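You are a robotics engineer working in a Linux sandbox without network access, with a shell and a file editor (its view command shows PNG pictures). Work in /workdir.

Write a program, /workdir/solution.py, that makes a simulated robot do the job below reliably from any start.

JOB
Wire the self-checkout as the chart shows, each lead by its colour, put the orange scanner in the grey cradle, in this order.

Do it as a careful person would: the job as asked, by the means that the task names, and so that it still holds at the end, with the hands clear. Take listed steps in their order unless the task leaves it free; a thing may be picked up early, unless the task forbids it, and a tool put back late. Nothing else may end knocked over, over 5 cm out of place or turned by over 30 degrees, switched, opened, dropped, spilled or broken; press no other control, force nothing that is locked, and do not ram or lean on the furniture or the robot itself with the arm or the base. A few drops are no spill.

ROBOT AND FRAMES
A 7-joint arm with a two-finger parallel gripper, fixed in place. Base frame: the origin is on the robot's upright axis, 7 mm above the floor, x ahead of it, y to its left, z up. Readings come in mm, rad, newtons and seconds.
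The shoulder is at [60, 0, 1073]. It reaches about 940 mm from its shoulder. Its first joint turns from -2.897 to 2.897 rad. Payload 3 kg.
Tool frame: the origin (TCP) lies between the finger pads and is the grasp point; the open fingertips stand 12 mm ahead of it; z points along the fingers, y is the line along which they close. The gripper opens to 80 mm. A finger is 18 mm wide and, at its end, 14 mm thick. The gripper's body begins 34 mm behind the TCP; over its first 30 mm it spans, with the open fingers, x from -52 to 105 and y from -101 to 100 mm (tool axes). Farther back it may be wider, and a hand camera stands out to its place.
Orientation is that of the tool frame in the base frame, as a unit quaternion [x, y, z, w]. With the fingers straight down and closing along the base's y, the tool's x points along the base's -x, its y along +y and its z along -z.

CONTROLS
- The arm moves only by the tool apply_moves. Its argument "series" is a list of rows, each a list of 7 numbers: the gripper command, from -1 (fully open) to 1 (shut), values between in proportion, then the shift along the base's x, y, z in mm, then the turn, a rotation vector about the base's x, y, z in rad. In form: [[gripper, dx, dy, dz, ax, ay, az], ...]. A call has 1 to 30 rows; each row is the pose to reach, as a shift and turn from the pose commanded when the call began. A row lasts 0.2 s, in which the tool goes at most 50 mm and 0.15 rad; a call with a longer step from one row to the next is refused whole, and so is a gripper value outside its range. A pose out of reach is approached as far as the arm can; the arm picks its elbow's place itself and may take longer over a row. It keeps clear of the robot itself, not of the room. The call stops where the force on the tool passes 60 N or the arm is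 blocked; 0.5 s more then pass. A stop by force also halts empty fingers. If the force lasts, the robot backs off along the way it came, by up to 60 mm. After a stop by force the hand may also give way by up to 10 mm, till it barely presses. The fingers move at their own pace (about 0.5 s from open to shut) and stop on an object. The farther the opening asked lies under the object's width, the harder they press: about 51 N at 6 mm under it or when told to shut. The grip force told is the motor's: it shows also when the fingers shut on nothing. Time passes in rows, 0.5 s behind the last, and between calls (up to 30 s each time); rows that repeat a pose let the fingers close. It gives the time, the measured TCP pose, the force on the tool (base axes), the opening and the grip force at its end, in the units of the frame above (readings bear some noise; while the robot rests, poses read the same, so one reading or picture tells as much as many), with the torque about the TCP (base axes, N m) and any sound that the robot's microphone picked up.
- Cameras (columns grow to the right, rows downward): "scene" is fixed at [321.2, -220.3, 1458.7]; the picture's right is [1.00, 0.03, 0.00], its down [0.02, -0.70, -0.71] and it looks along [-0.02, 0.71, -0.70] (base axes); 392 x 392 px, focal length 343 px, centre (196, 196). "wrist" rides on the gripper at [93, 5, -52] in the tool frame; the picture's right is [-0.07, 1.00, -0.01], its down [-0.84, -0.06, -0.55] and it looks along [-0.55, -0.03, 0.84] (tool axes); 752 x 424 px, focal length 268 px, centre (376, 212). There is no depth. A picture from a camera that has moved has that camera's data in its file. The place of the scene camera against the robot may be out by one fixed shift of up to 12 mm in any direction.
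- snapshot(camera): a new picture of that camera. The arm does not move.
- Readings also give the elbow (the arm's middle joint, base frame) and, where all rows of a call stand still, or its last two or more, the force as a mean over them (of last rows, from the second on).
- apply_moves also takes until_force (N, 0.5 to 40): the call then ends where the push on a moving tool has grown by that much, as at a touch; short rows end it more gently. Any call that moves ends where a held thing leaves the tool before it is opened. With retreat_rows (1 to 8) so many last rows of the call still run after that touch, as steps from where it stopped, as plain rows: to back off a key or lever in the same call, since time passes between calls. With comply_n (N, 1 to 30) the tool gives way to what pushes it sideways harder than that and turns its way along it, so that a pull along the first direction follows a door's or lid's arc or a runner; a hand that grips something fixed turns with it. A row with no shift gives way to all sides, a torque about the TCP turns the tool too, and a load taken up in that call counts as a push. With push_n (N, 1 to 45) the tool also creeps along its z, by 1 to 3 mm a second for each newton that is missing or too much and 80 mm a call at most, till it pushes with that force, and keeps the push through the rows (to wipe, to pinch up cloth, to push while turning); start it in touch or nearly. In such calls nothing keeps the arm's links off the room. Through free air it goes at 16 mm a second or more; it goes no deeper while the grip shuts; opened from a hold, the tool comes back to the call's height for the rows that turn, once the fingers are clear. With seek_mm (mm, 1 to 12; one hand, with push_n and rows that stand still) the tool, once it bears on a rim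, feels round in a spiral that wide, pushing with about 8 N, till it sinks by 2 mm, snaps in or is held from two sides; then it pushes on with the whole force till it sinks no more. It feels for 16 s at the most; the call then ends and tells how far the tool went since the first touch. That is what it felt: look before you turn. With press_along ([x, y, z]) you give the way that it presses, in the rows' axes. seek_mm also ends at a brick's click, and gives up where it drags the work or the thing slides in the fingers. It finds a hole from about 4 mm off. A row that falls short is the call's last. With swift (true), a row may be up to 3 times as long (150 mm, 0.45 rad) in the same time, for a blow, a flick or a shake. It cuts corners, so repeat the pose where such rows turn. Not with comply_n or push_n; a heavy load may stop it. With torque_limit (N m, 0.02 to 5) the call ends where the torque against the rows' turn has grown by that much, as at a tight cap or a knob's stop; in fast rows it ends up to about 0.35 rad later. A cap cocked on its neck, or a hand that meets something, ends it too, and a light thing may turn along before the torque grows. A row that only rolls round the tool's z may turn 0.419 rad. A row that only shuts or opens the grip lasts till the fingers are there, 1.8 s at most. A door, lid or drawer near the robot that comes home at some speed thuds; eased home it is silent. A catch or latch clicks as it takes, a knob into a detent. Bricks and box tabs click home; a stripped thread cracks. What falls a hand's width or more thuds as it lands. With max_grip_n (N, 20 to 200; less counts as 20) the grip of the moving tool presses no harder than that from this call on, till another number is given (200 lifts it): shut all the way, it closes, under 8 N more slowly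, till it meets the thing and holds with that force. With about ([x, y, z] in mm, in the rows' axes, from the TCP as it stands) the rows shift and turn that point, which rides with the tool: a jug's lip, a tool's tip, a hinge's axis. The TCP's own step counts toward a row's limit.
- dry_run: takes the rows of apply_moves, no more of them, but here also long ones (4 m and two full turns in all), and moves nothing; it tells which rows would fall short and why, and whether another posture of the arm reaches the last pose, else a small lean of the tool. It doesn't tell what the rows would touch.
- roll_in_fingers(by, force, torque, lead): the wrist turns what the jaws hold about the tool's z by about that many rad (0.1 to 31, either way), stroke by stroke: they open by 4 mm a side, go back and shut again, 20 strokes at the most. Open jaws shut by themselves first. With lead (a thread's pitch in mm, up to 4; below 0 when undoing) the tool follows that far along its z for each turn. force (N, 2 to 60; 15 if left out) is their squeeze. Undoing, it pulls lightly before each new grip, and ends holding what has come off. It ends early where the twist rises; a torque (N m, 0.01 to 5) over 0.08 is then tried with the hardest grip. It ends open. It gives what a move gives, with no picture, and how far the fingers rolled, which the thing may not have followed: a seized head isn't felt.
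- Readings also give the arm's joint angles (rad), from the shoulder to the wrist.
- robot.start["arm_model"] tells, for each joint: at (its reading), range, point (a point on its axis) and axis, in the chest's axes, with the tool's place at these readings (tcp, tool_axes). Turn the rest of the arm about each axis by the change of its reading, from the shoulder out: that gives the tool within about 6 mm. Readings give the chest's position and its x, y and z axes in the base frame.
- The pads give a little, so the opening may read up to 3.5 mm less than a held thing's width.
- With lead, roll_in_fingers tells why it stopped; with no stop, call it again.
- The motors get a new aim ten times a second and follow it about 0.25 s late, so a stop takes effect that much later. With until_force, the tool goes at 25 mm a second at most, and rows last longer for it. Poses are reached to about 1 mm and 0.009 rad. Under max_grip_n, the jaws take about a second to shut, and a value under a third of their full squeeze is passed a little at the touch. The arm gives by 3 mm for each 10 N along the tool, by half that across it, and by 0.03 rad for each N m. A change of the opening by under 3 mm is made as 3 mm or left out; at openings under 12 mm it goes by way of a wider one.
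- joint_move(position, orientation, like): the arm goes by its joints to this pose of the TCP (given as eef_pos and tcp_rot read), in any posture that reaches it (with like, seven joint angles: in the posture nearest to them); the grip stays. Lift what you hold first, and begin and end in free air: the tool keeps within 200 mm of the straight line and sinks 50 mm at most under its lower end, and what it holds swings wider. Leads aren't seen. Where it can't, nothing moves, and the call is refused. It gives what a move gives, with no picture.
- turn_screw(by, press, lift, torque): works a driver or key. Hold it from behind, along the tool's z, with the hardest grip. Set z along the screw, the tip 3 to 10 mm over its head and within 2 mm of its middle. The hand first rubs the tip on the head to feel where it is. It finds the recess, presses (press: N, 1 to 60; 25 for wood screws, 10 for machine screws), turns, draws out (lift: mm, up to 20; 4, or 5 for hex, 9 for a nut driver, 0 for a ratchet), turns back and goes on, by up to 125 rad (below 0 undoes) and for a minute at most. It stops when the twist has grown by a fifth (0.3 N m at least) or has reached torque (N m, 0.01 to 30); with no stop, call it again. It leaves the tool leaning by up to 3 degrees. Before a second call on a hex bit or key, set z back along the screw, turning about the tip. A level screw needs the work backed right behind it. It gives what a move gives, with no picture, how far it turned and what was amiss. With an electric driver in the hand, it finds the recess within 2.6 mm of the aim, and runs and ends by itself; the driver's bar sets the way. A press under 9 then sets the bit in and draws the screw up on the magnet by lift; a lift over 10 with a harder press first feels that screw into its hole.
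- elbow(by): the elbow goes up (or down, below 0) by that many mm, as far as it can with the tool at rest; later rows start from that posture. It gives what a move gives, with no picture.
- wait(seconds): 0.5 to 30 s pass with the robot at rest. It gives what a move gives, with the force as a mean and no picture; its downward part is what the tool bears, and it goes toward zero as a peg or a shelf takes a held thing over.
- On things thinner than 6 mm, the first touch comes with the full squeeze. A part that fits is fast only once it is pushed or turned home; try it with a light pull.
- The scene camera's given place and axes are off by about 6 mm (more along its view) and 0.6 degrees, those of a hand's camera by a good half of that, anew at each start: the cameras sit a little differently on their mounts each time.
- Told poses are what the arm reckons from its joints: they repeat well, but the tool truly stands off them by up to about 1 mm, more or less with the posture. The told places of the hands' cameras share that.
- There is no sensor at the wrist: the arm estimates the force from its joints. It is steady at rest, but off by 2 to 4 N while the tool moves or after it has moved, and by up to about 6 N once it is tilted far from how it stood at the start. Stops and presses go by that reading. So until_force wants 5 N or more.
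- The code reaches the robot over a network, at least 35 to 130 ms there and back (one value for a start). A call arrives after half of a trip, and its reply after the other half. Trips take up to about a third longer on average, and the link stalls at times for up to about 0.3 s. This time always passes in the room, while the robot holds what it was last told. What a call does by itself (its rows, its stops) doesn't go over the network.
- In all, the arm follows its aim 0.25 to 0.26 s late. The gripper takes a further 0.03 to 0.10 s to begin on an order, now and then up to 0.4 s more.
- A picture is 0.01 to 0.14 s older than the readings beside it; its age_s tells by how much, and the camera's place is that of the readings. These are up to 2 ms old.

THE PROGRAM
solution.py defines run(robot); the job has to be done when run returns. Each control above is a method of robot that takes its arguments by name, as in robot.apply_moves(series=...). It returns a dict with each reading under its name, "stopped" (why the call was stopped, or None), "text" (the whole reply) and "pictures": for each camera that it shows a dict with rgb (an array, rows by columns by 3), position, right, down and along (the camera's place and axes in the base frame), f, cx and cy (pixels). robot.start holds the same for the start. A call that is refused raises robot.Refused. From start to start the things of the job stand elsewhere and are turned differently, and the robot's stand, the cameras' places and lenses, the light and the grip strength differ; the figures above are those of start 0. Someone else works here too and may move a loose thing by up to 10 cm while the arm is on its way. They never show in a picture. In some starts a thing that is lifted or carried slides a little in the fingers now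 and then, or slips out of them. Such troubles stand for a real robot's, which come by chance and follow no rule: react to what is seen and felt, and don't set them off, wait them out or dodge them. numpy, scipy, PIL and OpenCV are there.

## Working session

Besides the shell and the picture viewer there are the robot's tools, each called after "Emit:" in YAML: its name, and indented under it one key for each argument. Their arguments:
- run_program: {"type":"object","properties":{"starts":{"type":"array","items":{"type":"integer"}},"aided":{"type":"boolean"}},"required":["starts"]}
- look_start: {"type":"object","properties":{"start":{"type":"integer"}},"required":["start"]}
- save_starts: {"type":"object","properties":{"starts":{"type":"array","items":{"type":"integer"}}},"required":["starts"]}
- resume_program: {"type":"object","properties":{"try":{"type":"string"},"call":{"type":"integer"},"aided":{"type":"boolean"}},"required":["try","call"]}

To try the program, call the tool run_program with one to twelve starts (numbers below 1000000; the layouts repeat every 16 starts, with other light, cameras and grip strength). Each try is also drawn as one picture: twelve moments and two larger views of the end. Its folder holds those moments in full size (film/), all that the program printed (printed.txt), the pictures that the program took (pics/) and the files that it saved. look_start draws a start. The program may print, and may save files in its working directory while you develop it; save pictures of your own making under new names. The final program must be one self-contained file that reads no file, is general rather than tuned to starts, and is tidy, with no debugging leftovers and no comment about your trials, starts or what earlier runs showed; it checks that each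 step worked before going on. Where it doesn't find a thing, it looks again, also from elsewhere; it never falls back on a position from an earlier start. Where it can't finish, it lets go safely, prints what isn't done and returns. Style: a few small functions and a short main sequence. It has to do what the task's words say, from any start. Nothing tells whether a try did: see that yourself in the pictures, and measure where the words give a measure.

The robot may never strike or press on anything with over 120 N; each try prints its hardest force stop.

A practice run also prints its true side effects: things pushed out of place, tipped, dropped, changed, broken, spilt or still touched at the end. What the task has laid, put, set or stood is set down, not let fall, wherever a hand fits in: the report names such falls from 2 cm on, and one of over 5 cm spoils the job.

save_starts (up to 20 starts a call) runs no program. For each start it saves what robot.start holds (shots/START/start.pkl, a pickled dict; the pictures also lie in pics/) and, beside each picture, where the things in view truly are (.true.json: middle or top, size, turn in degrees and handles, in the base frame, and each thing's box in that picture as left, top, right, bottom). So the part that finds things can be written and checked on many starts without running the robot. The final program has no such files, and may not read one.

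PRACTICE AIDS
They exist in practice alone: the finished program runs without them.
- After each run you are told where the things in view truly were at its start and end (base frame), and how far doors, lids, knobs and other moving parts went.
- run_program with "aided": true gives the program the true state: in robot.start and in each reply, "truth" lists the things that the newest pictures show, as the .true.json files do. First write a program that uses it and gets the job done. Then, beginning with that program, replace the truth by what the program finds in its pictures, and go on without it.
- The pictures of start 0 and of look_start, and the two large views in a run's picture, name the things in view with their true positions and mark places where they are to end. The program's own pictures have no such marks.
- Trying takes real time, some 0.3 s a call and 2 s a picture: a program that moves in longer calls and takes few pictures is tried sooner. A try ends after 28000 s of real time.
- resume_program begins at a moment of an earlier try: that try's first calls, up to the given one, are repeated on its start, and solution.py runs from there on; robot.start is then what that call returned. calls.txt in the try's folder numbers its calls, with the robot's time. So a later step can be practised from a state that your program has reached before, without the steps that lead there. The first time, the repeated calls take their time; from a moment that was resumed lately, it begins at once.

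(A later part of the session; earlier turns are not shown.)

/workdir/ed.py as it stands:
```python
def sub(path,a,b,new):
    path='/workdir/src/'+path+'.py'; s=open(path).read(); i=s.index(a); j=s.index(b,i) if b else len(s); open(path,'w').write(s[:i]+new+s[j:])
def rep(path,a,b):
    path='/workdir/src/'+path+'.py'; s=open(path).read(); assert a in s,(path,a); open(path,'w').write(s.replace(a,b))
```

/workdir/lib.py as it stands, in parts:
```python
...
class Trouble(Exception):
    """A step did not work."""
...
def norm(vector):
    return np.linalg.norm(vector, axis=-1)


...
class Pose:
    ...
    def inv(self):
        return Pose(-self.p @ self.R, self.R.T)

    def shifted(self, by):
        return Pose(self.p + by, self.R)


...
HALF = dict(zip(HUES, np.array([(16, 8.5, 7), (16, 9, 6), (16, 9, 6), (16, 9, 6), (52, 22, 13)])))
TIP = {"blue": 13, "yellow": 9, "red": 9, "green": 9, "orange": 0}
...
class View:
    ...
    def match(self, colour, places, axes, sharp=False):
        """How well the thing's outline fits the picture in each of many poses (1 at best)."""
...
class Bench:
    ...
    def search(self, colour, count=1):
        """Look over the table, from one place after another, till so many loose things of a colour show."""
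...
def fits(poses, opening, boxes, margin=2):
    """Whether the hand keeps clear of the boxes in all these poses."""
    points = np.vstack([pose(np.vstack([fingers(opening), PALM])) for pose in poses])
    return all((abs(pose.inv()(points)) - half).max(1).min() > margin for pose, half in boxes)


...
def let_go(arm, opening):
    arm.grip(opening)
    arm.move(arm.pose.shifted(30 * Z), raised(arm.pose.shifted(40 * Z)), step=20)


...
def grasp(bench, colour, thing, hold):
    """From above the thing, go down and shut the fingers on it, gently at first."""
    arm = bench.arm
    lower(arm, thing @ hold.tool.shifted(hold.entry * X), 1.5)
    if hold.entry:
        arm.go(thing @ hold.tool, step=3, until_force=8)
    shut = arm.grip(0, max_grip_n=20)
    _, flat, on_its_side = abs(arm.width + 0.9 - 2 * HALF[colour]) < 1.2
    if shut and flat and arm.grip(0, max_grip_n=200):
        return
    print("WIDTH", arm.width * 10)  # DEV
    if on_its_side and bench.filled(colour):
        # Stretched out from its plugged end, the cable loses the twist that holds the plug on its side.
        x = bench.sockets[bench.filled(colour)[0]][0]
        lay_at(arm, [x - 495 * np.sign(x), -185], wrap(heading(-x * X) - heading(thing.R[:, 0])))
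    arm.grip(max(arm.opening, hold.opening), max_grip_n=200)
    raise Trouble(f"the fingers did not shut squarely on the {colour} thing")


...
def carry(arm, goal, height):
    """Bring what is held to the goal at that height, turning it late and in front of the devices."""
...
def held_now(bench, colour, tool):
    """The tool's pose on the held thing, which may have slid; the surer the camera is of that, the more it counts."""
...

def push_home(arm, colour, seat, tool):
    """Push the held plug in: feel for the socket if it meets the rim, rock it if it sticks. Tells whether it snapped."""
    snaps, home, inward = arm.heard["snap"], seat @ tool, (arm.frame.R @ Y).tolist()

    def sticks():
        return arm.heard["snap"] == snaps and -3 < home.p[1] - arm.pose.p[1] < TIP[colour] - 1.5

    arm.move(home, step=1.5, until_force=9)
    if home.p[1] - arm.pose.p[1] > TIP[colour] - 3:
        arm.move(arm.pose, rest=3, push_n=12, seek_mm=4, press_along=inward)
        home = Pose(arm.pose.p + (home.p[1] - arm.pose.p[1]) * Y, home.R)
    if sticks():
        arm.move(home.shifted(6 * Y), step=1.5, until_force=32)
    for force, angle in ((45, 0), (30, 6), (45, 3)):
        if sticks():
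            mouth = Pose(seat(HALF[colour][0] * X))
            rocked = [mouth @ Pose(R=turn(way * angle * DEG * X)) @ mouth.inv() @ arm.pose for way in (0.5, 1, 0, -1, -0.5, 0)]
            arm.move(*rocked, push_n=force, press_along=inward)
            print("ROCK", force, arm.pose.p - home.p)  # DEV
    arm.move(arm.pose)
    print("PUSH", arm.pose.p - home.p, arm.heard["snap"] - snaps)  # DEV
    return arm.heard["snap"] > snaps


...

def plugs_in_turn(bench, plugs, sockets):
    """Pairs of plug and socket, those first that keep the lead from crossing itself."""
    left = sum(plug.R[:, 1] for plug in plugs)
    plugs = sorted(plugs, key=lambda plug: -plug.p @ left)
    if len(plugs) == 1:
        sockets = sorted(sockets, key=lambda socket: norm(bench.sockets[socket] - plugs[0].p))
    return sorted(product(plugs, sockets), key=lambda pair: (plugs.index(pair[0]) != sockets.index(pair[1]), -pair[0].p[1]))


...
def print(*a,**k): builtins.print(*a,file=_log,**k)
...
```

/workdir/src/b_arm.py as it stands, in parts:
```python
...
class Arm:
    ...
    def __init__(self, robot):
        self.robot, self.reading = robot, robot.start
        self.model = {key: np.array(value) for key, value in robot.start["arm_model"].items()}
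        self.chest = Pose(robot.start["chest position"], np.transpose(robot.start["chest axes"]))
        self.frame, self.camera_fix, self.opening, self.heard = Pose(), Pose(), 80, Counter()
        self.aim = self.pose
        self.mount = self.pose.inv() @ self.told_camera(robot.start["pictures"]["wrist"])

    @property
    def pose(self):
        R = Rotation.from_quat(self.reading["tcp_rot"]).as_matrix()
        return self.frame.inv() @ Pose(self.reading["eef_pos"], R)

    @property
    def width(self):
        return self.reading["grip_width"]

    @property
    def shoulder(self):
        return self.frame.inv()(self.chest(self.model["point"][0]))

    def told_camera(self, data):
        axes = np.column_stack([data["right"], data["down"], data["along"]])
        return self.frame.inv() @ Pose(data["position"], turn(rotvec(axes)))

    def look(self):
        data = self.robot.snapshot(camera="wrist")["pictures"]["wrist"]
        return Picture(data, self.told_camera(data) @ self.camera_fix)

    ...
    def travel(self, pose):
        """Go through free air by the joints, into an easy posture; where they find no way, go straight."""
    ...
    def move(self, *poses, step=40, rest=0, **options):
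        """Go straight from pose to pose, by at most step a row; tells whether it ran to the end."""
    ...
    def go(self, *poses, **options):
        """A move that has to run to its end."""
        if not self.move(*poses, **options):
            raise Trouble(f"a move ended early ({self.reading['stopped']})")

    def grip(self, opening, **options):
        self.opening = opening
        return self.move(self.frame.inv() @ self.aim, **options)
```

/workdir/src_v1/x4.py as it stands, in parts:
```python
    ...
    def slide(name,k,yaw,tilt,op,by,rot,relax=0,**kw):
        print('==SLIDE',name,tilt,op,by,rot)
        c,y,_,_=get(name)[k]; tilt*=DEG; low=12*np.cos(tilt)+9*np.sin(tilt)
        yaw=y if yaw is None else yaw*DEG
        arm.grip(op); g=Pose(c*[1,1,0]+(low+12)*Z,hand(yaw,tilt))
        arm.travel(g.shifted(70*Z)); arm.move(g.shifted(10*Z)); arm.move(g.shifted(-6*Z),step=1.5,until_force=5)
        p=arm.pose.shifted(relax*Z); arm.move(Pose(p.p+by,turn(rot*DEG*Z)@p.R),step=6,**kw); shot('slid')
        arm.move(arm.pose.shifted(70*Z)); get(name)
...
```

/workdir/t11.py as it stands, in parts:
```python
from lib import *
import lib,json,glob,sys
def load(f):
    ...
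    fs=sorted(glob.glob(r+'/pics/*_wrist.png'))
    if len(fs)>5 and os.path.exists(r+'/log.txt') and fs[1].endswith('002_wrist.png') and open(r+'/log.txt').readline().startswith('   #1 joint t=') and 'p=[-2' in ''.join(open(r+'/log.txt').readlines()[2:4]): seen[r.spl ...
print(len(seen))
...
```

```bash
cd /workdir && grep -H "passed its limit" runs/01[0-9]_*/log.txt runs/02*/log.txt | ./lg | cut -c1-230 | sed 's/runs.//; s/.log.txt//' | tail -40
```

```text
010_start39:   #45 apply t=51.4 p=[-124.8 -213.9 24.2] F=[0.7 1.9 0.6] w=0.1/0.3 {'push_n': 8} 9  stopped in row 8:  passed its limit at 60 N 
014_start48:   #244 apply t=365.0 p=[137.8 -219.7 25.4] F=[-0.6 -6.3 25.6] w=18.1/0.0 1  stopped in row 1:  passed its limit at 85 N 
014_start49:   #263 joint t=434.6 p=[20.4 -136.4 227.8] F=[20.4 13.0 -25.1] w=23.9/3.7 0  stopped:  passed its limit at 86 N 
014_start51:   #173 apply t=299.2 p=[82.1 -31.7 41.8] F=[1.1 -16.5 -1.9] w=16.5/36.7 11  stopped in row 7:  passed its limit at 63 N 
015_start49:   #42 apply t=553.7 p=[20.5 -205.3 21.2] F=[-0.3 -1.9 4.6] w=10.8/48.2 1  stopped in row 1:  passed its limit at 60 N 
023_start33:   #459 apply t=766.0 p=[-80.1 -10.0 42.7] F=[-0.9 -7.0 3.6] w=17.0/41.9 1  stopped in row 1:  passed its limit at 63 N 
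023_start57:   #468 apply t=781.1 p=[-345.5 -19.1 33.1] F=[1.3 -1.5 0.2] w=17.5/17.5 {'push_n': 45} 6  stopped in row 2:  passed its limit at 60 N 
023_start57:   #498 apply t=841.4 p=[-80.2 -9.8 36.1] F=[1.3 -1.8 2.7] w=17.5/26.4 1  stopped in row 1:  passed its limit at 62 N 
023_start57:   #641 apply t=1092.8 p=[40.0 -10.1 40.4] F=[1.0 -7.5 2.8] w=17.2/26.0 1  stopped in row 1:  passed its limit at 65 N 
023_start57:   #669 apply t=1161.9 p=[206.4 -11.9 30.6] F=[0.7 -1.8 1.1] w=17.8/25.9 {'push_n': 45} 6  stopped in row 6:  passed its limit at 60 N 
023_start60:   #222 apply t=357.3 p=[-345.3 -22.4 39.8] F=[2.3 -4.8 2.5] w=16.9/44.1 1  stopped in row 1:  passed its limit at 62 N 
```

```bash
cd /workdir && for r in runs/014_start48 runs/023_start62 runs/010_*; do ls $r/pics | head -8 | tr '\n' ' '; head -4 $r/log.txt | cut -c1-80; done 2>&1 | head -30
```

```text
000_scene.json 000_scene.png 000_wrist.json 000_wrist.png 002_wrist.json 002_wrist.png 004_wrist.json 004_wrist.png    #1 joint t=1.9 (1.2) p=[307.5, 376.1, 1012.7] F=[2.4, 1.0, 0.6] w=80.0/0.0 {}
   #2 snap wrist 
   #3 joint t=3.5 (1.1) p=[6.7, -106.9, 176.2] F=[1.1, 0.6, 1.1] w=80.0/0.1 {} 0
   #4 snap wrist 
000_scene.json 000_scene.png 000_wrist.json 000_wrist.png 002_wrist.json 002_wrist.png 004_wrist.json 004_wrist.png    #1 joint t=1.8 (1.3) p=[415.7, 275.7, 1013.1] F=[0.5, 1.0, -1.0] w=79.9/0.0 {
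   #2 snap wrist 
   #3 joint t=3.4 (0.9) p=[-9.6, -118.3, 172.5] F=[1.1, 0.4, -0.7] w=79.9/0.0 {}
   #4 snap wrist 
000_scene.json 000_scene.png 000_wrist.json 000_wrist.png 002_wrist.json 002_wrist.png 004_wrist.json 004_wrist.png    #1 joint t=2.4 (1.5) p=[286.4, 389.2, 1013.0] F=[-0.2, 1.3, 0.0] w=80.0/0.1 {
   #2 snap wrist 
   #3 joint t=4.1 (1.1) p=[0.8, -115.1, 172.8] F=[-0.1, 0.2, 3.3] w=80.0/0.0 {} 
   #4 snap wrist 
```

```bash
cd /workdir && awk '/#44[0-9] /{p=1} /#47[2-9] /{p=0} p' runs/023_start33/log.txt | ./lg | cut -c1-210; echo; awk '/#48[5-9] /{p=1} /#51[0-9] /{p=0} p' runs/023_start57/log.txt | ./lg | cut -c1-210
```

```text
  scene r(101,-182,176/90) r(116,-130,-172/70) g(-434,-179,176/60) o(-154,-132,-161/73)
NEXT red [ 115.65 -130.12    6.  ] -172 port 1 t 734.3
   #441 joint t=736.5 p=[116.1 -84.8 138.6] F=[-0.5 1.2 -0.2] w=31.9/0.1 0
  scene r(102,-183,177/96) r(117,-130,-172/77) o(-155,-132,-161/49)
HOLD red 30 -3 4.7 30.0 24 [] side -1 tilt 10
   #443 apply t=738.2 p=[115.9 -84.9 138.8] F=[-0.6 1.2 -0.3] w=29.0/0.0 1
   #444 joint t=741.7 p=[119.6 -129.3 100.4] F=[0.8 1.0 -1.4] w=29.0/0.1 0
  ~hover red at [116.6 -130.5 6.0] pitch 0.0 score 0.86 true-off [0.7 0.3 -0.8] dyaw 2 tilt 90 h 12
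   #446 apply t=742.9 p=[96.0 -132.3 43.5] F=[-1.0 -0.5 0.8] w=29.0/0.2 2
   #447 apply t=745.2 p=[95.9 -131.3 19.2] F=[0.8 3.1 3.0] w=29.3/1.7 {'until_force': 7} 9
   #448 apply t=747.6 p=[119.2 -129.7 17.9] F=[-2.4 2.5 -0.3] w=29.3/0.8 {'until_force': 8} 9
   #449 apply t=749.2 p=[119.4 -129.7 18.5] F=[-1.3 0.6 1.6] w=17.3/20.1 {'max_grip_n': 20} 1
   #450 apply t=750.0 p=[119.6 -129.7 18.5] F=[-0.6 0.5 0.7] w=17.0/42.1 {'max_grip_n': 200} 1
   #451 apply t=751.2 p=[119.7 -129.9 53.7] F=[-1.1 0.1 -1.8] w=17.0/42.1 3
   #452 apply t=756.5 p=[-80.5 -58.5 71.4] F=[0.2 -0.4 0.1] w=17.0/42.4 24
  ~expected red at [-80.5 -55.4 59.3] pitch 0.2 score 0.92 true-off [-8.6 -0.2 -1.1] dyaw 0 tilt 90 h 12
  ~held red at [-80.0 -62.2 59.3] pitch 0.6 score 0.97 true-off [-1.8 0.3 -1.1] dyaw 0 tilt 90 h 12
   #454 apply t=758.1 p=[-80.3 -35.0 55.5] F=[1.9 -0.7 1.6] w=17.0/41.6 2
   #455 apply t=759.5 p=[-79.8 -30.6 41.9] F=[1.1 0.2 -0.5] w=17.0/42.5 {'until_force': 8} 4
   #456 apply t=761.9 p=[-80.0 -18.7 42.3] F=[-0.8 -4.2 2.0] w=17.0/42.1 {'until_force': 9} 9
   #457 apply t=763.3 p=[-80.1 -15.8 42.6] F=[-0.3 -12.2 3.9] w=17.0/42.1 {'until_force': 32} 4
   #458 apply t=765.0 p=[-80.1 -10.2 42.8] F=[0.9 -44.4 12.2] w=17.0/41.9 {'push_n': 45} 6 heard: snap
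ROCK 45 [-0.08  7.55  0.84]
   #459 apply t=766.0 p=[-80.1 -10.0 42.7] F=[-0.9 -7.0 3.6] w=17.0/41.9 1  stopped in row 1:  passed its limit at 63 N 
PUSH [-0.08  7.69  0.74] 1
   #460 apply t=767.7 p=[-80.1 -10.0 42.7] F=[-1.3 -0.1 -1.1] w=23.0/0.0 1 
   #461 apply t=769.1 p=[-80.1 -9.3 99.1] F=[-0.6 0.6 -1.9] w=23.0/0.0 4 
   #462 joint t=770.9 p=[0.6 -150.5 259.0] F=[0.2 0.1 -1.1] w=23.0/0.2 0 
  scene r(117,-243,-157/91) g(-435,-179,179/60) o(-155,-131,-160/72)
NEXT red [ 117.22 -243.01    6.  ] -157 printer t 770.9
   #464 joint t=773.4 p=[116.7 -197.9 139.6] F=[0.2 -0.2 -1.6] w=23.0/0.1 0 
  scene r(118,-243,-158/94) o(-154,-133,-163/74)
HOLD red 3 -8 1.2 30.0 0 [] side -1 tilt 18
   #466 apply t=775.7 p=[117.3 -198.5 139.3] F=[0.2 -0.1 -1.7] w=30.0/0.1 1 
   #467 joint t=779.8 p=[125.3 -240.8 99.5] F=[1.0 0.1 -1.5] w=30.0/0.0 0 
  ~hover red at [117.1 -243.9 6.0] pitch 0.0 score 0.97 true-off [-0.3 -0.4 -0.8] dyaw 0 tilt 90 h 12
   #469 apply t=780.9 p=[124.9 -241.0 41.1] F=[2.0 -0.6 0.4] w=30.0/0.0 2 
   #470 apply t=783.3 p=[125.2 -240.8 15.5] F=[1.6 -0.8 -0.6] w=30.0/0.1 {'until_force': 7} 9 
   #471 apply t=784.8 p=[125.2 -240.9 15.6] F=[1.6 -0.8 -0.7] w=17.3/20.1 {'max_grip_n': 20} 1 

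   #485 apply t=810.8 p=[107.0 -107.9 40.6] F=[0.1 -0.2 0.7] w=29.4/0.0 2 
   #486 apply t=813.2 p=[107.2 -108.3 14.5] F=[0.1 1.1 0.6] w=29.4/0.0 {'until_force': 7} 9 
   #487 apply t=814.4 p=[107.2 -108.2 14.7] F=[0.0 1.0 0.7] w=17.5/18.9 {'max_grip_n': 20} 1 
   #488 apply t=815.3 p=[107.2 -108.2 14.7] F=[0.2 1.0 0.6] w=17.5/18.3 {'max_grip_n': 200} 1 
   #489 apply t=816.6 p=[107.2 -108.3 49.7] F=[0.5 1.4 -1.1] w=17.5/18.0 3 
   #490 apply t=821.5 p=[-80.3 -64.0 68.3] F=[1.6 0.0 0.8] w=17.5/18.2 20 
  ~expected red at [-80.3 -56.0 59.7] pitch -0.1 score 0.94 true-off [0.1 -0.3 1.7] dyaw -1 tilt 86 h 15
  ~held red at [-80.2 -54.6 61.5] pitch -2.3 score 0.95 true-off [-1.3 -0.2 -0.2] dyaw -1 tilt 86 h 15
   #492 apply t=823.1 p=[-80.4 -40.7 52.5] F=[0.7 0.1 0.1] w=17.5/17.9 2 
   #493 apply t=824.6 p=[-80.1 -36.6 38.8] F=[0.3 -0.0 0.9] w=17.5/18.4 {'until_force': 8} 4 
   #494 apply t=826.8 p=[-80.1 -30.7 38.5] F=[1.5 0.2 0.6] w=17.5/18.4 {'until_force': 9} 9  stopped in row 8:  changed by as much as was asked
   #495 apply t=836.0 p=[-79.5 -28.0 41.5] F=[-0.2 -0.8 -0.9] w=17.5/18.5 {'push_n': 12 'seek_mm': 4} 4 the tool went since the first touch: [2.1 1.1 2.9]  stopped in row 4: it sank and bears again or is held f
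   #496 apply t=838.5 p=[-79.8 -23.9 39.8] F=[0.8 -15.3 0.3] w=17.2/26.4 {'until_force': 32} 7 
   #497 apply t=840.4 p=[-80.1 -16.3 37.1] F=[3.7 -35.4 6.6] w=17.2/25.9 {'push_n': 45} 6 heard: snap 
ROCK 45 [-0.59  7.76 -4.4 ]
   #498 apply t=841.4 p=[-80.2 -9.8 36.1] F=[1.3 -1.8 2.7] w=17.5/26.4 1  stopped in row 1:  passed its limit at 62 N 
PUSH [-0.69 14.27 -5.4 ] 1
   #499 apply t=842.5 p=[-80.1 -9.8 35.1] F=[0.7 0.7 0.9] w=23.4/0.1 1 
   #500 apply t=844.0 p=[-79.9 -9.0 99.8] F=[0.9 0.4 -1.0] w=23.4/0.2 4 
   #501 joint t=848.4 p=[4.9 -149.5 259.2] F=[1.4 0.5 -0.5] w=23.4/0.0 0 
  scene r(-320,-94,97/92) g(-102,-126,-10/83) g(-90,-86,31/75) o(-90,-239,-176/90)
NEXT red [-319.74  -93.65    6.  ] 97 printer t 848.4
   #503 joint t=851.4 p=[-315.1 -49.8 138.9] F=[1.6 0.7 0.0] w=23.4/0.0 0 
  scene r(-320,-95,98/97) g(-102,-127,-11/87) g(-86,-85,35/53)
HOLD red 3 -8 1.2 30.0 0 [] side -1 tilt 18
   #505 apply t=852.9 p=[-314.9 -49.7 139.1] F=[1.6 0.4 0.1] w=30.4/0.1 1 
   #506 joint t=854.9 p=[-318.5 -103.2 100.0] F=[1.1 1.3 -0.3] w=30.4/0.0 0 
  ~hover red at [-319.5 -95.2 6.0] pitch 0.0 score 0.99 true-off [-0.9 -0.5 -0.6] dyaw -1 tilt 90 h 12
   #508 apply t=856.1 p=[-318.0 -103.1 41.2] F=[0.6 0.4 0.8] w=30.4/0.0 2 
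   #509 apply t=858.6 p=[-318.3 -102.9 15.6] F=[1.5 -0.6 0.6] w=30.4/0.1 {'until_force': 7} 9 
```

```bash
cd /workdir && grep -E "#(59|135) " runs/023_start62/log.txt | cut -c1-400;  grep -E "#(460|459) " runs/023_start33/log.txt | cut -c1-600; grep -H -B3 -A4 "^ROCK 30" runs/*/log.txt | ./lg | sed -E 's/runs.//; s/.log.txt//; s/apply t=[0-9.]+//' | grep -v "ROCK" | cut -c1-150
```

```text
   #59 apply t=83.3 (2.5) p=[80.0, -23.5, 42.1] F=[0.5, 0.8, -0.9] w=22.1/0.0 {} 1
   #135 apply t=238.4 (2.7) p=[200.2, -16.6, 38.2] F=[1.2, 0.4, -0.6] w=23.5/0.0 {} 1
   #459 apply t=766.0 (2.2) p=[-80.1, -10.0, 42.7] F=[-0.9, -7.0, 3.6] w=17.0/41.9 {} 1 stops so far: 1, the hardest at 63 N stopped in row 1: the force on the tool passed its limit at 63 N (the readings are from after the stop); the commanded pose is now the measured one
   #460 apply t=767.7 (1.8) p=[-80.1, -10.0, 42.7] F=[-1.3, -0.1, -1.1] w=23.0/0.0 {} 1 stops so far: 1, the hardest at 63 N
023_start33-   #355  p=[-197.7 -24.1 42.0] F=[-10.7 -43.8 -4.9] w=17.0/41.3 {'push_n': 45} 6
023_start33-   #356  p=[-197.7 -21.6 43.3] F=[-13.3 -23.3 -5.0] w=17.5/42.0 {'push_n': 30} 6
023_start33-   #357  p=[-198.3 -12.7 44.3] F=[-14.7 -43.0 0.5] w=17.5/41.9 {'push_n': 45} 6
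023_start33-   #358  p=[-198.4 -11.7 44.5] F=[-9.3 -48.8 7.6] w=17.3/42.5 1
023_start33-PUSH [-0.07 11.91  3.5 ] 0
```

```bash
cd /workdir && cat > seg <<'E'
#!/bin/bash
# seg run_start first last
awk -v a=$2 -v b=$3 'match($0,/^ +#[0-9]+/){n=substr($0,RSTART,RLENGTH); gsub(/[ #]/,"",n); n+=0} n>=a&&n<=b' /workdir/runs/*${1%_*}_start${1#*_}/log.txt | /workdir/lg | sed -E "s/apply t=[0-9.]+ //; s/ t=[0-9.]+//; s/'until_force': /uf/; s/changed by as much as was asked//; s/^ +//" | cut -c1-${4:-170}
E
chmod +x seg; ./seg 23_33 338 372; echo; ./seg 23_57 455 472; echo; ./seg 23_57 652 674
```

```text
scene y(-264,-257,-98/92) g(-433,-179,-176/78) o(-155,-132,-160/83)
HOLD yellow 3 -8 1.2 30.0 0 [] side -1 tilt 18
#339 p=[-263.2 -212.8 139.4] F=[1.1 -1.2 0.4] w=30.2/0.0 1
#340 joint p=[-263.0 -249.6 100.4] F=[0.4 -0.0 -0.6] w=30.2/0.0 0
~hover yellow at [-264.1 -258.1 6.0] pitch 0.0 score 0.97 true-off [-0.3 0.2 -0.8] dyaw -1 tilt 90 h 12
#342 p=[-263.1 -248.6 41.6] F=[-0.4 -0.6 -0.9] w=30.2/0.0 2
#343 p=[-263.1 -249.3 15.2] F=[0.3 -0.1 -1.0] w=30.2/0.2 {uf7} 9
#344 p=[-263.1 -249.3 15.3] F=[0.3 -0.1 -1.0] w=17.3/20.8 {'max_grip_n': 20} 1
#345 p=[-263.1 -249.3 15.3] F=[0.3 -0.2 -1.0] w=17.0/42.3 {'max_grip_n': 200} 1
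#346 p=[-263.2 -249.5 50.4] F=[-0.3 0.9 -2.5] w=17.0/42.0 3
#347 p=[-200.4 -78.4 100.3] F=[1.0 -0.7 -0.7] w=17.0/42.0 30
#348 p=[-199.9 -63.5 68.8] F=[1.3 -0.1 0.4] w=17.0/42.2 2
~expected yellow at [-199.9 -55.4 59.4] pitch 0.2 score 0.96 true-off [0.2 -0.3 -1.2] dyaw 1 tilt 90 h 12
~held yellow at [-199.9 -53.9 59.6] pitch -0.5 score 0.96 true-off [-1.3 -0.3 -1.4] dyaw 0 tilt 90 h 12
#350 p=[-200.0 -40.3 53.7] F=[1.1 -1.3 -0.2] w=17.0/42.1 2
#351 p=[-200.1 -36.5 39.5] F=[1.0 -0.8 -0.1] w=17.0/42.0 {uf8} 4
#352 p=[-200.2 -30.6 39.6] F=[0.9 -1.2 0.0] w=17.0/41.7 {uf9} 9 stopped in row 7:  
#353 p=[-198.3 -29.0 41.0] F=[-11.1 -7.8 -8.8] w=17.0/41.6 {'push_n': 12 'seek_mm': 4} 4 the tool went since the first touch: [2.6 -0.2 1.4]
#354 p=[-197.8 -25.3 42.2] F=[-11.4 -31.9 -5.5] w=17.0/42.3 {uf32} 9
#355 p=[-197.7 -24.1 42.0] F=[-10.7 -43.8 -4.9] w=17.0/41.3 {'push_n': 45} 6
ROCK 45 [ 0.59 -0.48  1.  ]
#356 p=[-197.7 -21.6 43.3] F=[-13.3 -23.3 -5.0] w=17.5/42.0 {'push_n': 30} 6
ROCK 30 [0.65 2.06 2.3 ]
#357 p=[-198.3 -12.7 44.3] F=[-14.7 -43.0 0.5] w=17.5/41.9 {'push_n': 45} 6
ROCK 45 [ 0.05 10.92  3.3 ]
#358 p=[-198.4 -11.7 44.5] F=[-9.3 -48.8 7.6] w=17.3/42.5 1
PUSH [-0.07 11.91  3.5 ] 0
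#359 p=[-198.2 -12.2 45.1] F=[-1.9 2.7 -2.1] w=17.3/41.9 {uf35} 16 stopped in row 11:  
~expected yellow at [-199.4 -7.1 33.9] pitch -15.4 score 0.50 true-off [-9.6 0.0 -5.5] dyaw -4 tilt 85 h 16
~held yellow at [-198.8 -16.5 32.1] pitch -4.7 score 0.84 true-off [-1.2 -0.6 -1.0] dyaw -2 tilt 85 h 16
SLID [-8.58  0.58 -4.29] -10.74828284532325
Trying again: the yellow plug did not snap into the reader
#361 p=[-198.2 -12.1 45.2] F=[-1.7 3.1 -1.0] w=17.0/42.6 {uf10} 26 stopped in row 2:  
#362 p=[-198.2 -11.9 44.8] F=[0.5 0.2 -0.1] w=17.0/42.7 {uf9} 3 stopped in row 3:  
SETDOWN [-0.07  0.21 26.54]
#363 p=[-198.5 -12.3 44.9] F=[-0.2 -1.7 0.4] w=31.7/0.0 1
#364 p=[-198.9 -10.9 100.8] F=[1.0 0.7 -0.5] w=31.9/0.1 4
#365 p=[-197.9 -9.7 100.5] F=[0.8 0.8 -0.2] w=31.9/0.0 1
#366 joint p=[0.1 -150.9 259.4] F=[-0.4 0.3 -0.9] w=31.9/0.1 0
scene y(-214,-8,-69/64) r(102,-182,177/89) r(116,-130,-172/72) g(-434,-179,177/59) o(-154,-132,-160/69)
NEXT yellow [-214.3    -8.39    6.  ] -69 reader t 647.0
#368 joint p=[-212.7 -50.5 139.2] F=[0.7 -0.0 -2.0] w=31.9/0.1 0
scene y(-195,-10,-100/56) g(-434,-185,-166/59) o(-155,-132,19/88)
#370 joint p=[-194.6 -149.7 239.1] F=[1.5 -0.8 -1.2] w=31.9/0.2 0
scene y(-196,-9,-65/60) r(101,-182,176/93) r(115,-130,-172/71) g(-433,-178,-177/57) o(-155,-132,-160/77)
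Trying again: there is no room for the hand at the yellow lead
#372 p=[-194.6 -149.6 239.3] F=[1.5 -0.7 -1.2] w=31.9/0.1 1

#455 p=[46.6 -271.5 40.9] F=[2.6 0.4 1.0] w=30.4/0.0 2
#456 p=[46.1 -271.9 15.2] F=[1.9 -0.4 1.2] w=30.4/0.0 {uf7} 9
#457 p=[46.1 -271.9 15.2] F=[1.8 -0.4 1.1] w=17.5/17.6 {'max_grip_n': 20} 1
#458 p=[46.1 -271.9 15.2] F=[1.6 -0.4 1.3] w=17.5/17.9 {'max_grip_n': 200} 1
#459 p=[46.1 -272.1 50.1] F=[2.4 -0.5 -1.7] w=17.5/17.6 3
#460 p=[-345.1 -79.5 122.7] F=[2.0 0.5 1.6] w=17.5/17.7 30
#461 p=[-345.5 -63.7 69.4] F=[1.4 0.7 0.7] w=17.5/18.1 3
~expected red at [-345.5 -55.7 60.0] pitch -0.1 score 0.98 true-off [-0.6 -0.2 -1.6] dyaw 0 tilt 90 h 12
~held red at [-345.0 -55.4 59.5] pitch -0.7 score 0.98 true-off [-0.9 0.3 -1.1] dyaw 1 tilt 90 h 12
#463 p=[-345.1 -40.5 52.9] F=[1.1 -0.5 -0.6] w=17.5/17.8 2
#464 p=[-345.2 -37.1 38.4] F=[1.3 -0.5 1.7] w=17.5/18.0 {uf8} 4
#465 p=[-345.4 -31.3 39.7] F=[2.2 -3.5 1.1] w=17.5/17.7 {uf9} 9 stopped in row 8:  
#466 p=[-345.7 -27.2 38.2] F=[8.6 -9.4 6.3] w=17.5/17.8 {'push_n': 12 'seek_mm': 4} 4 the tool went since the first touch: [2.5 2.5 -1.6]
#467 p=[-345.8 -21.4 33.6] F=[14.7 -28.1 5.4] w=17.8/18.0 {uf32} 9
#468 p=[-345.5 -19.1 33.1] F=[1.3 -1.5 0.2] w=17.5/17.5 {'push_n': 45} 6  stopped in row 2:  passed its limit at 60 N 
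ROCK 45 [ 0.16  4.83 -5.1 ]
#469 p=[-345.5 -19.2 33.1] F=[1.0 -1.1 2.5] w=17.5/18.2 1 
PUSH [ 0.23  4.76 -5.1 ] 0
#470 p=[-345.9 -54.5 52.2] F=[1.9 1.2 -0.7] w=17.5/18.2 {uf35} 16 
~expected red at [-346.1 -46.8 42.6] pitch -1.5 score 0.54 true-off [-10.3 -0.2 1.5] dyaw 0 tilt 101 h 22
~held red at [-346.4 -55.5 45.6] pitch 9.7 score 1.05 true-off [-1.6 -0.5 -0.9] dyaw -0 tilt 101 h 22
SLID [-8.84  0.26  2.75] -11.250132483474806
Trying again: the red plug did not snap into the printer
#472 p=[-270.8 -131.2 64.1] F=[0.4 0.8 0.2] w=17.5/18.6 {uf10} 13 

#652 joint p=[29.9 -92.3 138.7] F=[0.3 -0.4 1.5] w=32.3/0.0 0 
scene g(24,-139,22/96)
HOLD green 0 -3 1.2 30.0 0 [] side -1 tilt 10
#654 p=[29.9 -92.3 139.1] F=[0.3 -0.2 1.7] w=29.0/0.0 1 
#655 joint p=[21.0 -140.3 100.4] F=[1.6 0.2 0.3] w=29.0/0.0 0 
~hover green at [31.7 -136.4 6.0] pitch 0.0 score 0.77 true-off [-8.2 0.4 5.4] dyaw -4 tilt 66 h 32
#657 p=[22.2 -141.1 40.7] F=[1.4 0.3 1.6] w=29.0/0.1 2 
#658 p=[21.6 -141.3 14.9] F=[-0.3 -0.4 1.3] w=29.0/0.0 {uf7} 9 
#659 p=[21.5 -141.2 14.9] F=[0.0 0.0 1.2] w=18.2/18.6 {'max_grip_n': 20} 1 
#660 p=[21.5 -141.2 14.9] F=[0.0 0.0 1.3] w=18.2/25.6 {'max_grip_n': 200} 1 
#661 p=[22.1 -141.5 49.7] F=[1.7 0.5 -1.2] w=18.2/26.0 3 
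#662 p=[200.5 -58.9 68.5] F=[0.7 -1.0 0.7] w=18.2/26.1 20 
~expected green at [200.5 -55.9 59.9] pitch -0.1 score 0.58 true-off [-0.8 0.4 4.5] dyaw -0 tilt 67 h 31
~held green at [200.3 -54.3 67.9] pitch -11.9 score 0.93 true-off [-1.7 0.2 -3.9] dyaw 0 tilt 67 h 31
SLID [1.65 0.23 7.95] 11.869822339014602
#664 p=[200.3 -37.6 44.5] F=[0.4 -1.1 0.0] w=18.2/26.3 2 
#665 p=[199.9 -33.9 29.8] F=[0.1 -0.1 0.3] w=18.2/26.6 {uf8} 4 
#666 p=[200.0 -27.3 29.0] F=[0.7 -1.4 -0.6] w=18.2/25.8 {uf9} 9  stopped in row 8:  
#667 p=[202.5 -27.1 28.7] F=[0.8 -8.1 1.3] w=18.2/25.5 {'push_n': 12 'seek_mm': 4} 4 the tool went since the first touch: [1.8 -1.4 -0.1] 
#668 p=[204.3 -21.2 28.9] F=[-0.8 -28.8 6.9] w=18.2/26.1 {uf32} 9 
#669 p=[206.4 -11.9 30.6] F=[0.7 -1.8 1.1] w=17.8/25.9 {'push_n': 45} 6  stopped in row 6:  passed its limit at 60 N 
ROCK 45 [3.96 8.78 1.9 ]
#670 p=[206.5 -12.0 30.6] F=[1.0 -0.8 0.8] w=17.8/26.3 1 
PUSH [4.03 8.71 1.9 ] 0
#671 p=[207.2 -46.2 50.0] F=[1.0 -0.9 -0.8] w=17.8/26.1 {uf35} 16 
~expected green at [207.2 -41.7 42.1] pitch 10.1 score 0.36 true-off [-12.6 -0.1 7.7] dyaw -1 tilt 57 h 39
~held green at [207.0 -42.6 45.3] pitch 2.1 score 0.52 true-off [-12.9 -0.3 2.6] dyaw -1 tilt 57 h 39
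SLID [-0.24  0.14  2.95] 7.017274984346741
#673 p=[200.6 -36.0 48.0] F=[1.1 -0.9 0.6] w=17.8/25.9 1 
#674 p=[200.2 -31.7 34.1] F=[0.2 -0.1 1.4] w=17.8/26.0 {uf8} 4 
```

```bash
cd /workdir && cat > t12.py <<'E'
import re,glob,numpy as np,sys
np.set_printoptions(precision=1,suppress=True)
for r in sorted(sum([glob.glob('runs/'+a+'_*') for a in sys.argv[1:]],[])):
    L=open(r+'/log.txt').read().split('\n'); out=[]
    def pf(l): return [np.array(eval(x)) for x in re.search(r'p=(\[.*?\]) F=(\[.*?\])',l).groups()]
    for i,l in enumerate(L):
        if l.startswith('PUSH'):
            j=i
            while "'until_force': 8" not in L[j]: j-=1
            seq=[x for x in L[j:i] if ' apply ' in x]; p0=pf(seq[0])[0]; pe=pf(seq[-1])[0]
            s=''
            for x in seq[1:-1]:
                p,F=pf(x); s+=('S' if 'seek' in x else 'P' if 'push_n' in x else '')+('!' if 'seek' in x and 'stopped' not in x else '')+f'{p[1]-pe[1]:.1f}'+('' if 'stopped' in x else f'/{-F[1]:.0f}')+('*' if 'snap' in x else '')+' '
            out.append(s+f'({pe[0]-p0[0]:.1f},{pe[2]-p0[2]:.1f})'+('' if l.endswith('1') else 'FAIL'))
    print(r[5:],' | '.join(out))
E
python3 t12.py 014 023
```

```text
014_start48 -2.7/7 0.0/12* (0.3,0.2) | -4.6 0.0/13* (-0.1,0.1) | -4.4 -0.1/9* (-0.2,-0.3) | -3.9 0.0/12* (-0.8,0.4) | -8.4 S0.0* (0.3,-0.9) | -4.3 0.0/10* (0.0,-0.4) | -5.3 0.0/12* (0.2,0.3) | -3.8 0.0/9* (-0.1,-0.5)
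014_start49 -4.1/9 0.0/10* (0.3,-0.9) | -4.3 0.0/12* (0.7,-0.2) | -4.0 0.0/15* (1.1,0.2) | -2.7/10 0.0/18* (0.2,-0.8) | -5.0 S-2.5 -1.0 -0.1 0.0 (-0.2,1.2)FAIL | -8.4 S-4.1 0.0/15* (0.2,-0.1) | -4.3 0.0/14* (1.2,-0.1) | -8.5 S-4.1 0.0/19* (0.1,2.1) | -4.9 0.1/14* (0.6,0.2)
014_start50 -4.8 0.0/11* (0.0,-0.3) | -5.2 0.0/12* (0.2,0.5) | -5.4 0.0/15* (0.4,0.2) | -6.8 0.0/12* (0.8,-0.1) | 0.0/5* (0.2,-1.2) | -7.7 S!-4.9/6 0.0* (0.1,0.5) | -7.8 -4.5/20 0.0/21* (0.1,-0.3) | -5.1 0.0/16* (0.2,-0.2)
014_start51 -7.1 S-4.3 -3.6 -2.0/30 0.3/30* (-0.4,-1.6) | -4.9 -0.2 -0.1 0.0 (0.7,1.1)FAIL | -6.7 -1.4 -1.2 0.0 (0.5,0.5)FAIL | -9.3 S-3.8 -4.0 0.3/27* (1.4,-0.1) | -7.3 S-2.8 -1.6 0.1 0.1 (1.0,-1.1)FAIL | -8.6 -2.3/18 0.0/24* (0.2,0.3) | -4.1 S-0.6 0.8 0.4 0.4 (1.3,-4.5)FAIL | -7.1 S!-5.6/5 -4.7 0.6/32* (0.7,-0.8) | -6.4 -1.9/16 0.0/22* (0.1,-0.1) | -6.5 S-4.2 -0.5/16* (-0.3,0.8) | -6.5 -2.8/16 0.0/22* (-0.2,0.5) | -6.1 -1.9/15 0.1/24* (-0.6,0.3)
014_start52 -4.4 -0.8/12* (0.1,0.0) | -7.4 -4.0 -1.1/37 -0.8/45 (0.9,-9.9)FAIL | -5.2 -4.5 0.0/33 0.1/41 (0.4,0.8)FAIL | -5.4 -0.3/14* (-0.3,0.3) | -4.7 -0.2/14* (-0.1,-0.3) | -5.3 -0.6/12* (0.0,0.1) | -5.6 0.0/12* (0.2,0.0) | -4.7 0.0/14* (-0.1,-0.1) | -5.2/8 -0.4/15* (-0.3,0.1) | -5.8 -2.7/13 0.0/18* (0.1,0.5)
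014_start54 -5.4 -0.9/15* (-0.5,-0.8) | -5.4 -0.4/12* (0.1,-0.3) | -5.7 -1.8 -0.1/33 0.0/44 (-0.6,0.0)FAIL | -7.8 -2.9 -2.8/34 0.0/36 (0.0,0.0)FAIL | -3.5 -0.2 -0.1/38 0.0/48 (-0.3,0.6)FAIL | -8.7 -3.0/20 0.0/24* (0.3,-0.2) | -6.2 -1.7/16 0.0/25* (-0.1,-0.1) | -5.7 -0.5/14* (0.0,0.5) | -6.4 -0.1/13* (-0.6,-0.8) | -5.2 -1.0/14* (-0.2,-0.2) | -6.1 -2.5/16 0.0/21* (-0.2,0.1)
014_start55 -4.1 0.0/10* (0.0,-0.6) | -8.6 S-3.5 -2.4/16 0.1/23* (0.0,-1.6) | -3.7/6 0.0/10* (0.3,0.0) | -2.9 0.0/19* (-0.4,0.4) | -1.8/3 0.0/12* (-0.2,0.3) | -0.7 S1.9 1.5 1.2 0.9 (1.2,-3.8)FAIL | -8.8 S!-6.5/6 -6.1 0.1/28* (-0.1,3.3)
014_start56 -4.8 0.0/15* (0.0,0.2) | -4.7 -2.4 -1.0 -0.1 (1.0,0.2)FAIL | 3.7 S!3.5/11 3.7 3.8 3.9 (-18.1,4.2)FAIL | -4.3 0.0/16* (0.6,0.4) | -2.1/5 0.0/15* (-0.9,-0.2) | -2.0 0.4/14* (-0.2,-0.6) | -5.3 0.0/20* (0.6,0.5) | -4.7 0.0/15* (-0.3,1.0) | -4.7 0.0/17* (-0.2,0.0) | -5.2 0.0* (-0.6,1.0)
023_start33 -10.2 S-5.1 0.0/23* (0.6,1.0) | -8.8 -1.2/21* (0.5,-0.4) | -6.5 S-5.5 -0.6/18* (-0.3,0.2) | -8.6 S-7.1 -3.4/23 P-1.8/44* (-0.8,-1.5) | -18.9 S!-17.3/8 -13.6/32 P-12.4/44 P-9.9/23 P-1.0/43 (1.7,5.0)FAIL | -8.7/4 -5.8/12 P-0.2/44* (-0.3,0.8) | -6.6 S-5.6 -0.6/21* (-0.4,0.7) | -9.2 S-6.8 -3.4/22 P-1.5/43* (0.0,-1.3)
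023_start53 -9.5 0.0/20* (-0.6,0.1) | -9.0 -1.4/18* (0.3,1.0) | -9.0 S-4.4 0.0/18* (0.0,0.3) | -6.6 0.0/16* (0.0,0.2) | -5.5 -0.3/18* (0.3,0.4) | -6.3 -1.3/21* (-0.1,-0.2) | -6.1 -0.2/18* (-0.5,0.5) | -8.0 S-5.3 -2.8/22 P-0.3/44* (-0.3,0.5)
023_start57 -5.9 -0.9/15* (0.7,0.3) | -8.0 -0.7/17* (-0.1,0.4) | -7.5 S-5.0 0.0/17* (0.4,0.2) | -6.2 -1.1/17* (0.1,0.1) | -12.1 S!-8.0/9 -2.2/28 P0.1 (-0.3,-5.3)FAIL | -20.9 S-18.2 -14.1/15 P-6.5/35* (-0.1,-2.7) | -11.6 S!-7.6/11 -0.5/23 (-0.8,-5.0)FAIL | -9.5 S!-6.3/9 -0.2/26* (0.0,0.4) | -9.9 -9.6 P-0.3/40 (-0.2,0.6)FAIL | -15.3 S!-15.1/8 -9.2/29 P0.1 (6.6,0.8)FAIL | -5.7/1 0.4/2 (-0.1,-1.1)FAIL | -6.0 -1.1/16* (-0.3,0.5) | -6.0 -0.2/16* (0.1,0.5)
023_start58 -11.5 S0.0* (-0.2,0.3) | 0.0/5* (0.4,0.7) | -2.5/5 0.0/19* (-0.2,0.3) | -2.2/5 0.0/16* (0.0,0.4) | -2.6/4 0.0/17* (-0.1,-0.1) | -2.4/4 -0.1/16* (0.0,0.4) | -1.8/4 0.0/17* (-0.5,-0.2) | -1.9/4 0.0/17* (-0.3,0.0)
023_start59 -4.5 0.0/14* (-0.7,-0.6) | -6.6 -0.1/16* (-0.5,-0.4) | -4.8 -0.1/11* (-0.5,-0.3) | -3.9 0.0/12* (-0.2,-1.1) | -4.8 0.0/11* (-0.2,0.1) | -5.3 -0.1/14* (-0.8,0.2) | -4.5 0.0/15* (-0.6,0.3) | -6.0 S0.0* (0.1,1.6)
023_start60 -8.9 -0.7/17* (0.2,0.4) | -8.9 -1.0/17* (0.3,-0.1) | -7.4 S-5.1 -2.2/22 P0.0/44* (0.1,0.2) | -6.0 0.0/16* (0.1,0.4) | -5.6 0.0/19* (0.0,-0.5) | -6.8 -2.8/21 P-0.1/46* (0.0,0.8) | -6.8 -2.7/18 P-0.1/44* (-0.8,0.2) | -5.0 -0.9/16* (-0.1,-0.3)
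023_start61 -5.5 0.0/22* (-0.6,0.2) | -5.4 0.0/22* (0.3,-0.1) | -5.8 0.0/20* (0.5,-0.3) | -6.1 -0.3/16* (-0.3,0.0) | -6.6 S-4.8 0.0/20* (0.2,-0.3) | -5.8 -0.4/18* (0.1,0.1) | -6.2 0.0/20* (0.1,0.1) | -6.8 -0.1/20* (-0.4,-0.3)
023_start62 -9.0 -1.8/19 P-0.3/44* (0.1,0.3) | -10.0 S-5.0 -2.5/24 P-0.5/44* (0.4,0.8) | -8.7 S-8.2 -3.6/22 P-1.2/44* (0.2,0.1) | -7.2 S-6.4 -1.9/19 P-0.2/44* (-0.7,-0.2) | -6.7 -2.5/20 P-0.2/45* (-0.1,0.8) | -8.3 S-6.0 -2.1/19 P-0.3/47* (-0.6,0.5)
023_start63 
023_start71 -6.0 -0.2/21* (0.0,0.3) | -5.8 0.0/17* (0.0,0.9) | -8.0 S-5.1 0.1/21* (0.2,0.6) | -7.0 S-3.9 0.0/18* (-0.5,0.0) | -15.6 S-13.8 -11.4/29 P-1.8/35* (-0.6,1.1) | -6.6 S!-4.6/6 -0.3/32* (1.3,1.4) | -7.7 S-5.1 0.0/18* (-0.4,1.1) | -7.7 S-4.3 0.0/19* (-0.6,0.0)
```

```bash
cd /workdir && cp -r src src_v2 && cat > e2.py <<'E'
from ed import *
rep('b_arm','''    @property
    def width(self):''','''    @property
    def commanded(self):
        return self.frame.inv() @ self.aim

    @property
    def force(self):
        return self.reading["force"] @ self.frame.R

    @property
    def width(self):''')
rep('b_arm','return self.move(self.frame.inv() @ self.aim, **options)','return self.move(self.commanded, **options)')
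rep('g_act','if shut and flat and arm.grip(0, max_grip_n=200):','if shut and flat and arm.grip(arm.width + 4, max_grip_n=200) and arm.grip(0):')
sub('g_act','def push_home','def plugs_in_turn','''def press(arm, force, limit):
    """Push toward the sockets bit by bit till a plug snaps, the force is reached or the tool is at y = limit."""
    while not arm.heard["snap"] and -arm.force[1] < force and arm.pose.p[1] < limit:
        if not arm.move(arm.commanded.shifted(np.clip((force + arm.force[1]) / 4, 2, 5) * Y), step=1.5):
            break


def push_in(arm, colour, home):
    """Push the held plug at its socket, and feel round if it meets the rim; tells whether the tip went in."""
    def entered():
        return arm.heard["snap"] or home.p[1] - arm.pose.p[1] < TIP[colour] - 3

    arm.heard["snap"] = 0
    arm.move(home, step=1.5, until_force=17)
    if entered() or not arm.move(arm.pose, rest=3, push_n=12, seek_mm=4, press_along=(arm.frame.R @ Y).tolist()):
        press(arm, 24, -12)
    print("PUSH", arm.pose.p - home.p, arm.heard["snap"])  # DEV
    return entered()


def press_from_behind(arm, colour):
    """Press a plug home that sticks in its socket, with the fingers astride its cable, where they cannot slide."""
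    start = arm.pose
    arm.go(start.shifted(-38 * Y), step=10)
    arm.grip(10)
    arm.move(start.shifted(-12 * Y), step=3, until_force=12)
    press(arm, 46, start.p[1] - 8)
    print("ROCK", arm.pose.p - start.p, arm.heard["snap"])  # DEV
    arm.move(arm.pose.shifted(-4 * Y), step=5)


def plug_in(bench, colour, planned, socket):
    arm, seat, opening = bench.arm, bench.seat(socket), 2 * HALF[colour][1] + 5
    before = (seat @ planned).shifted(30 * Z - 40 * Y)
    carry(arm, before, min(80 + 0.15 * norm(seat.p - arm.pose.p), 140))
    for _ in range(2):
        home = seat @ held_now(bench, colour, planned)
        ready = home.shifted(-(TIP[colour] + 4) * Y)
        if not fits([home.shifted(-4 * Y)], opening, bench.housings, 0):
            break
        arm.go(ready.shifted(14 * Z - 4 * Y), step=20)
        arm.go(ready, step=4, until_force=8)
        if push_in(arm, colour, home):
            arm.move(arm.pose)
            arm.grip(opening)
            if not arm.heard["snap"]:
                press_from_behind(arm, colour)
            let_go(arm, opening)
            if not arm.heard["snap"]:
                break
            bench.plugged[socket] = colour
            return
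        arm.move(ready.shifted(-10 * Y), before, step=5, until_force=35)
        arm.travel(before)
    raise Trouble(f"the {colour} plug did not snap into the {socket}")


''')
E
python3 e2.py && ./mk && cat > resume.txt <<'E'
dict(run='023_start62',code='''
arm.grip(0,max_grip_n=200)
home=arm.pose.shifted(13*Y)
if push_in(arm,'green',home):
    arm.move(arm.pose); arm.grip(23); arm.look()
    if not arm.heard["snap"]: press_from_behind(arm,'green')
    arm.look(); let_go(arm,23)
''',**{'in':'68'})
E
sed -i "s/ and 'p=\[-2' in ''.join(open(r+'\/log.txt').readlines()\[2:4\])/ and re.search(r'p=.-?\\\\d\\\\d?\\\\.\\\\d, -',''.join(open(r+'\/log.txt').readlines()[2:4]))/; s/import lib,json/import re,lib,json/" t11.py && python3 t11.py
```

```text
30
-999 16 [2 1] [0.016, 0.024, 0.031, 0.034, 0.04] 28 15.216666666666667 ['15', '42', '63']
0 16 [1 1] [0.018, 0.024, 0.03, 0.035, 0.035] 17 9.283333333333333 ['15', '63']
0 12 [2 3] [0.031, 0.034, 0.036, 0.037, 0.037] 30 11.2 ['15', '42', '43', '63']
0 25 [0 0] [0.012, 0.013, 0.014, 0.015, 0.017] 14 9.15 []
0 35 [0 0] [0.012, 0.013, 0.014, 0.015, 0.015] 13 9.15 []
0 50 [0 0] [0.011, 0.012, 0.013, 0.013, 0.013] 11 9.216666666666667 []
```

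Emit:
resume_program:
  try: "023_start62"
  call: 129
  aided: true

```text
start 62: the program ran to its end; ended at 257 s after 23 calls; force stops 0; side effects: sc red lead a on the floor; sc red lead b on the floor; picture: runs/024_start62/film.png
truly, at the start (base frame, mm): red lead middle [527.0, -43.0, 749.0]; red plug middle [453.0, 53.0, 752.0], turned -19.0 degrees; red plug middle [486.0, 122.0, 752.0], turned 21.0 degrees; yellow lead middle [262.0, 533.0, 749.0]; yellow plug middle [331.0, 446.0, 752.0], turned -108.0 degrees; yellow plug middle [405.0, 427.0, 752.0], turned -133.0 degrees; green lead middle [177.0, 389.0, 749.0]; green plug middle [249.0, 227.0, 752.0], turned -148.0 degrees; green plug middle [243.0, 303.0, 752.0], turned 178.0 degrees; blue lead middle [709.0, 86.0, 749.0]; blue plug middle [604.0, 170.0, 753.0], turned 29.0 degrees; blue plug middle [606.0, 214.0, 753.0], turned 34.0 degrees; orange scanner middle [408.0, 263.0, 759.0], turned -17.0 degrees; grey cradle top [407.0, 548.0, 792.0], turned -46.0 degrees
truly, at the end (base frame, mm): yellow lead middle [262.0, 533.0, 749.0]; yellow plug middle [331.0, 446.0, 752.0], turned -108.0 degrees; yellow plug middle [405.0, 427.0, 752.0], turned -133.0 degrees; green lead middle [440.0, 116.0, 754.0]; green plug middle [626.0, 203.0, 775.0], turned -47.0 degrees; green plug middle [342.0, 279.0, 752.0], turned -2.0 degrees; blue lead middle [540.0, 101.0, 758.0]; blue plug middle [546.0, 292.0, 776.0], turned -45.0 degrees; blue plug middle [731.0, 102.0, 777.0], turned -46.0 degrees; orange scanner middle [408.0, 263.0, 759.0], turned -17.0 degrees; grey cradle top [407.0, 548.0, 792.0], turned -46.0 degrees
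RESULT 2 False
```

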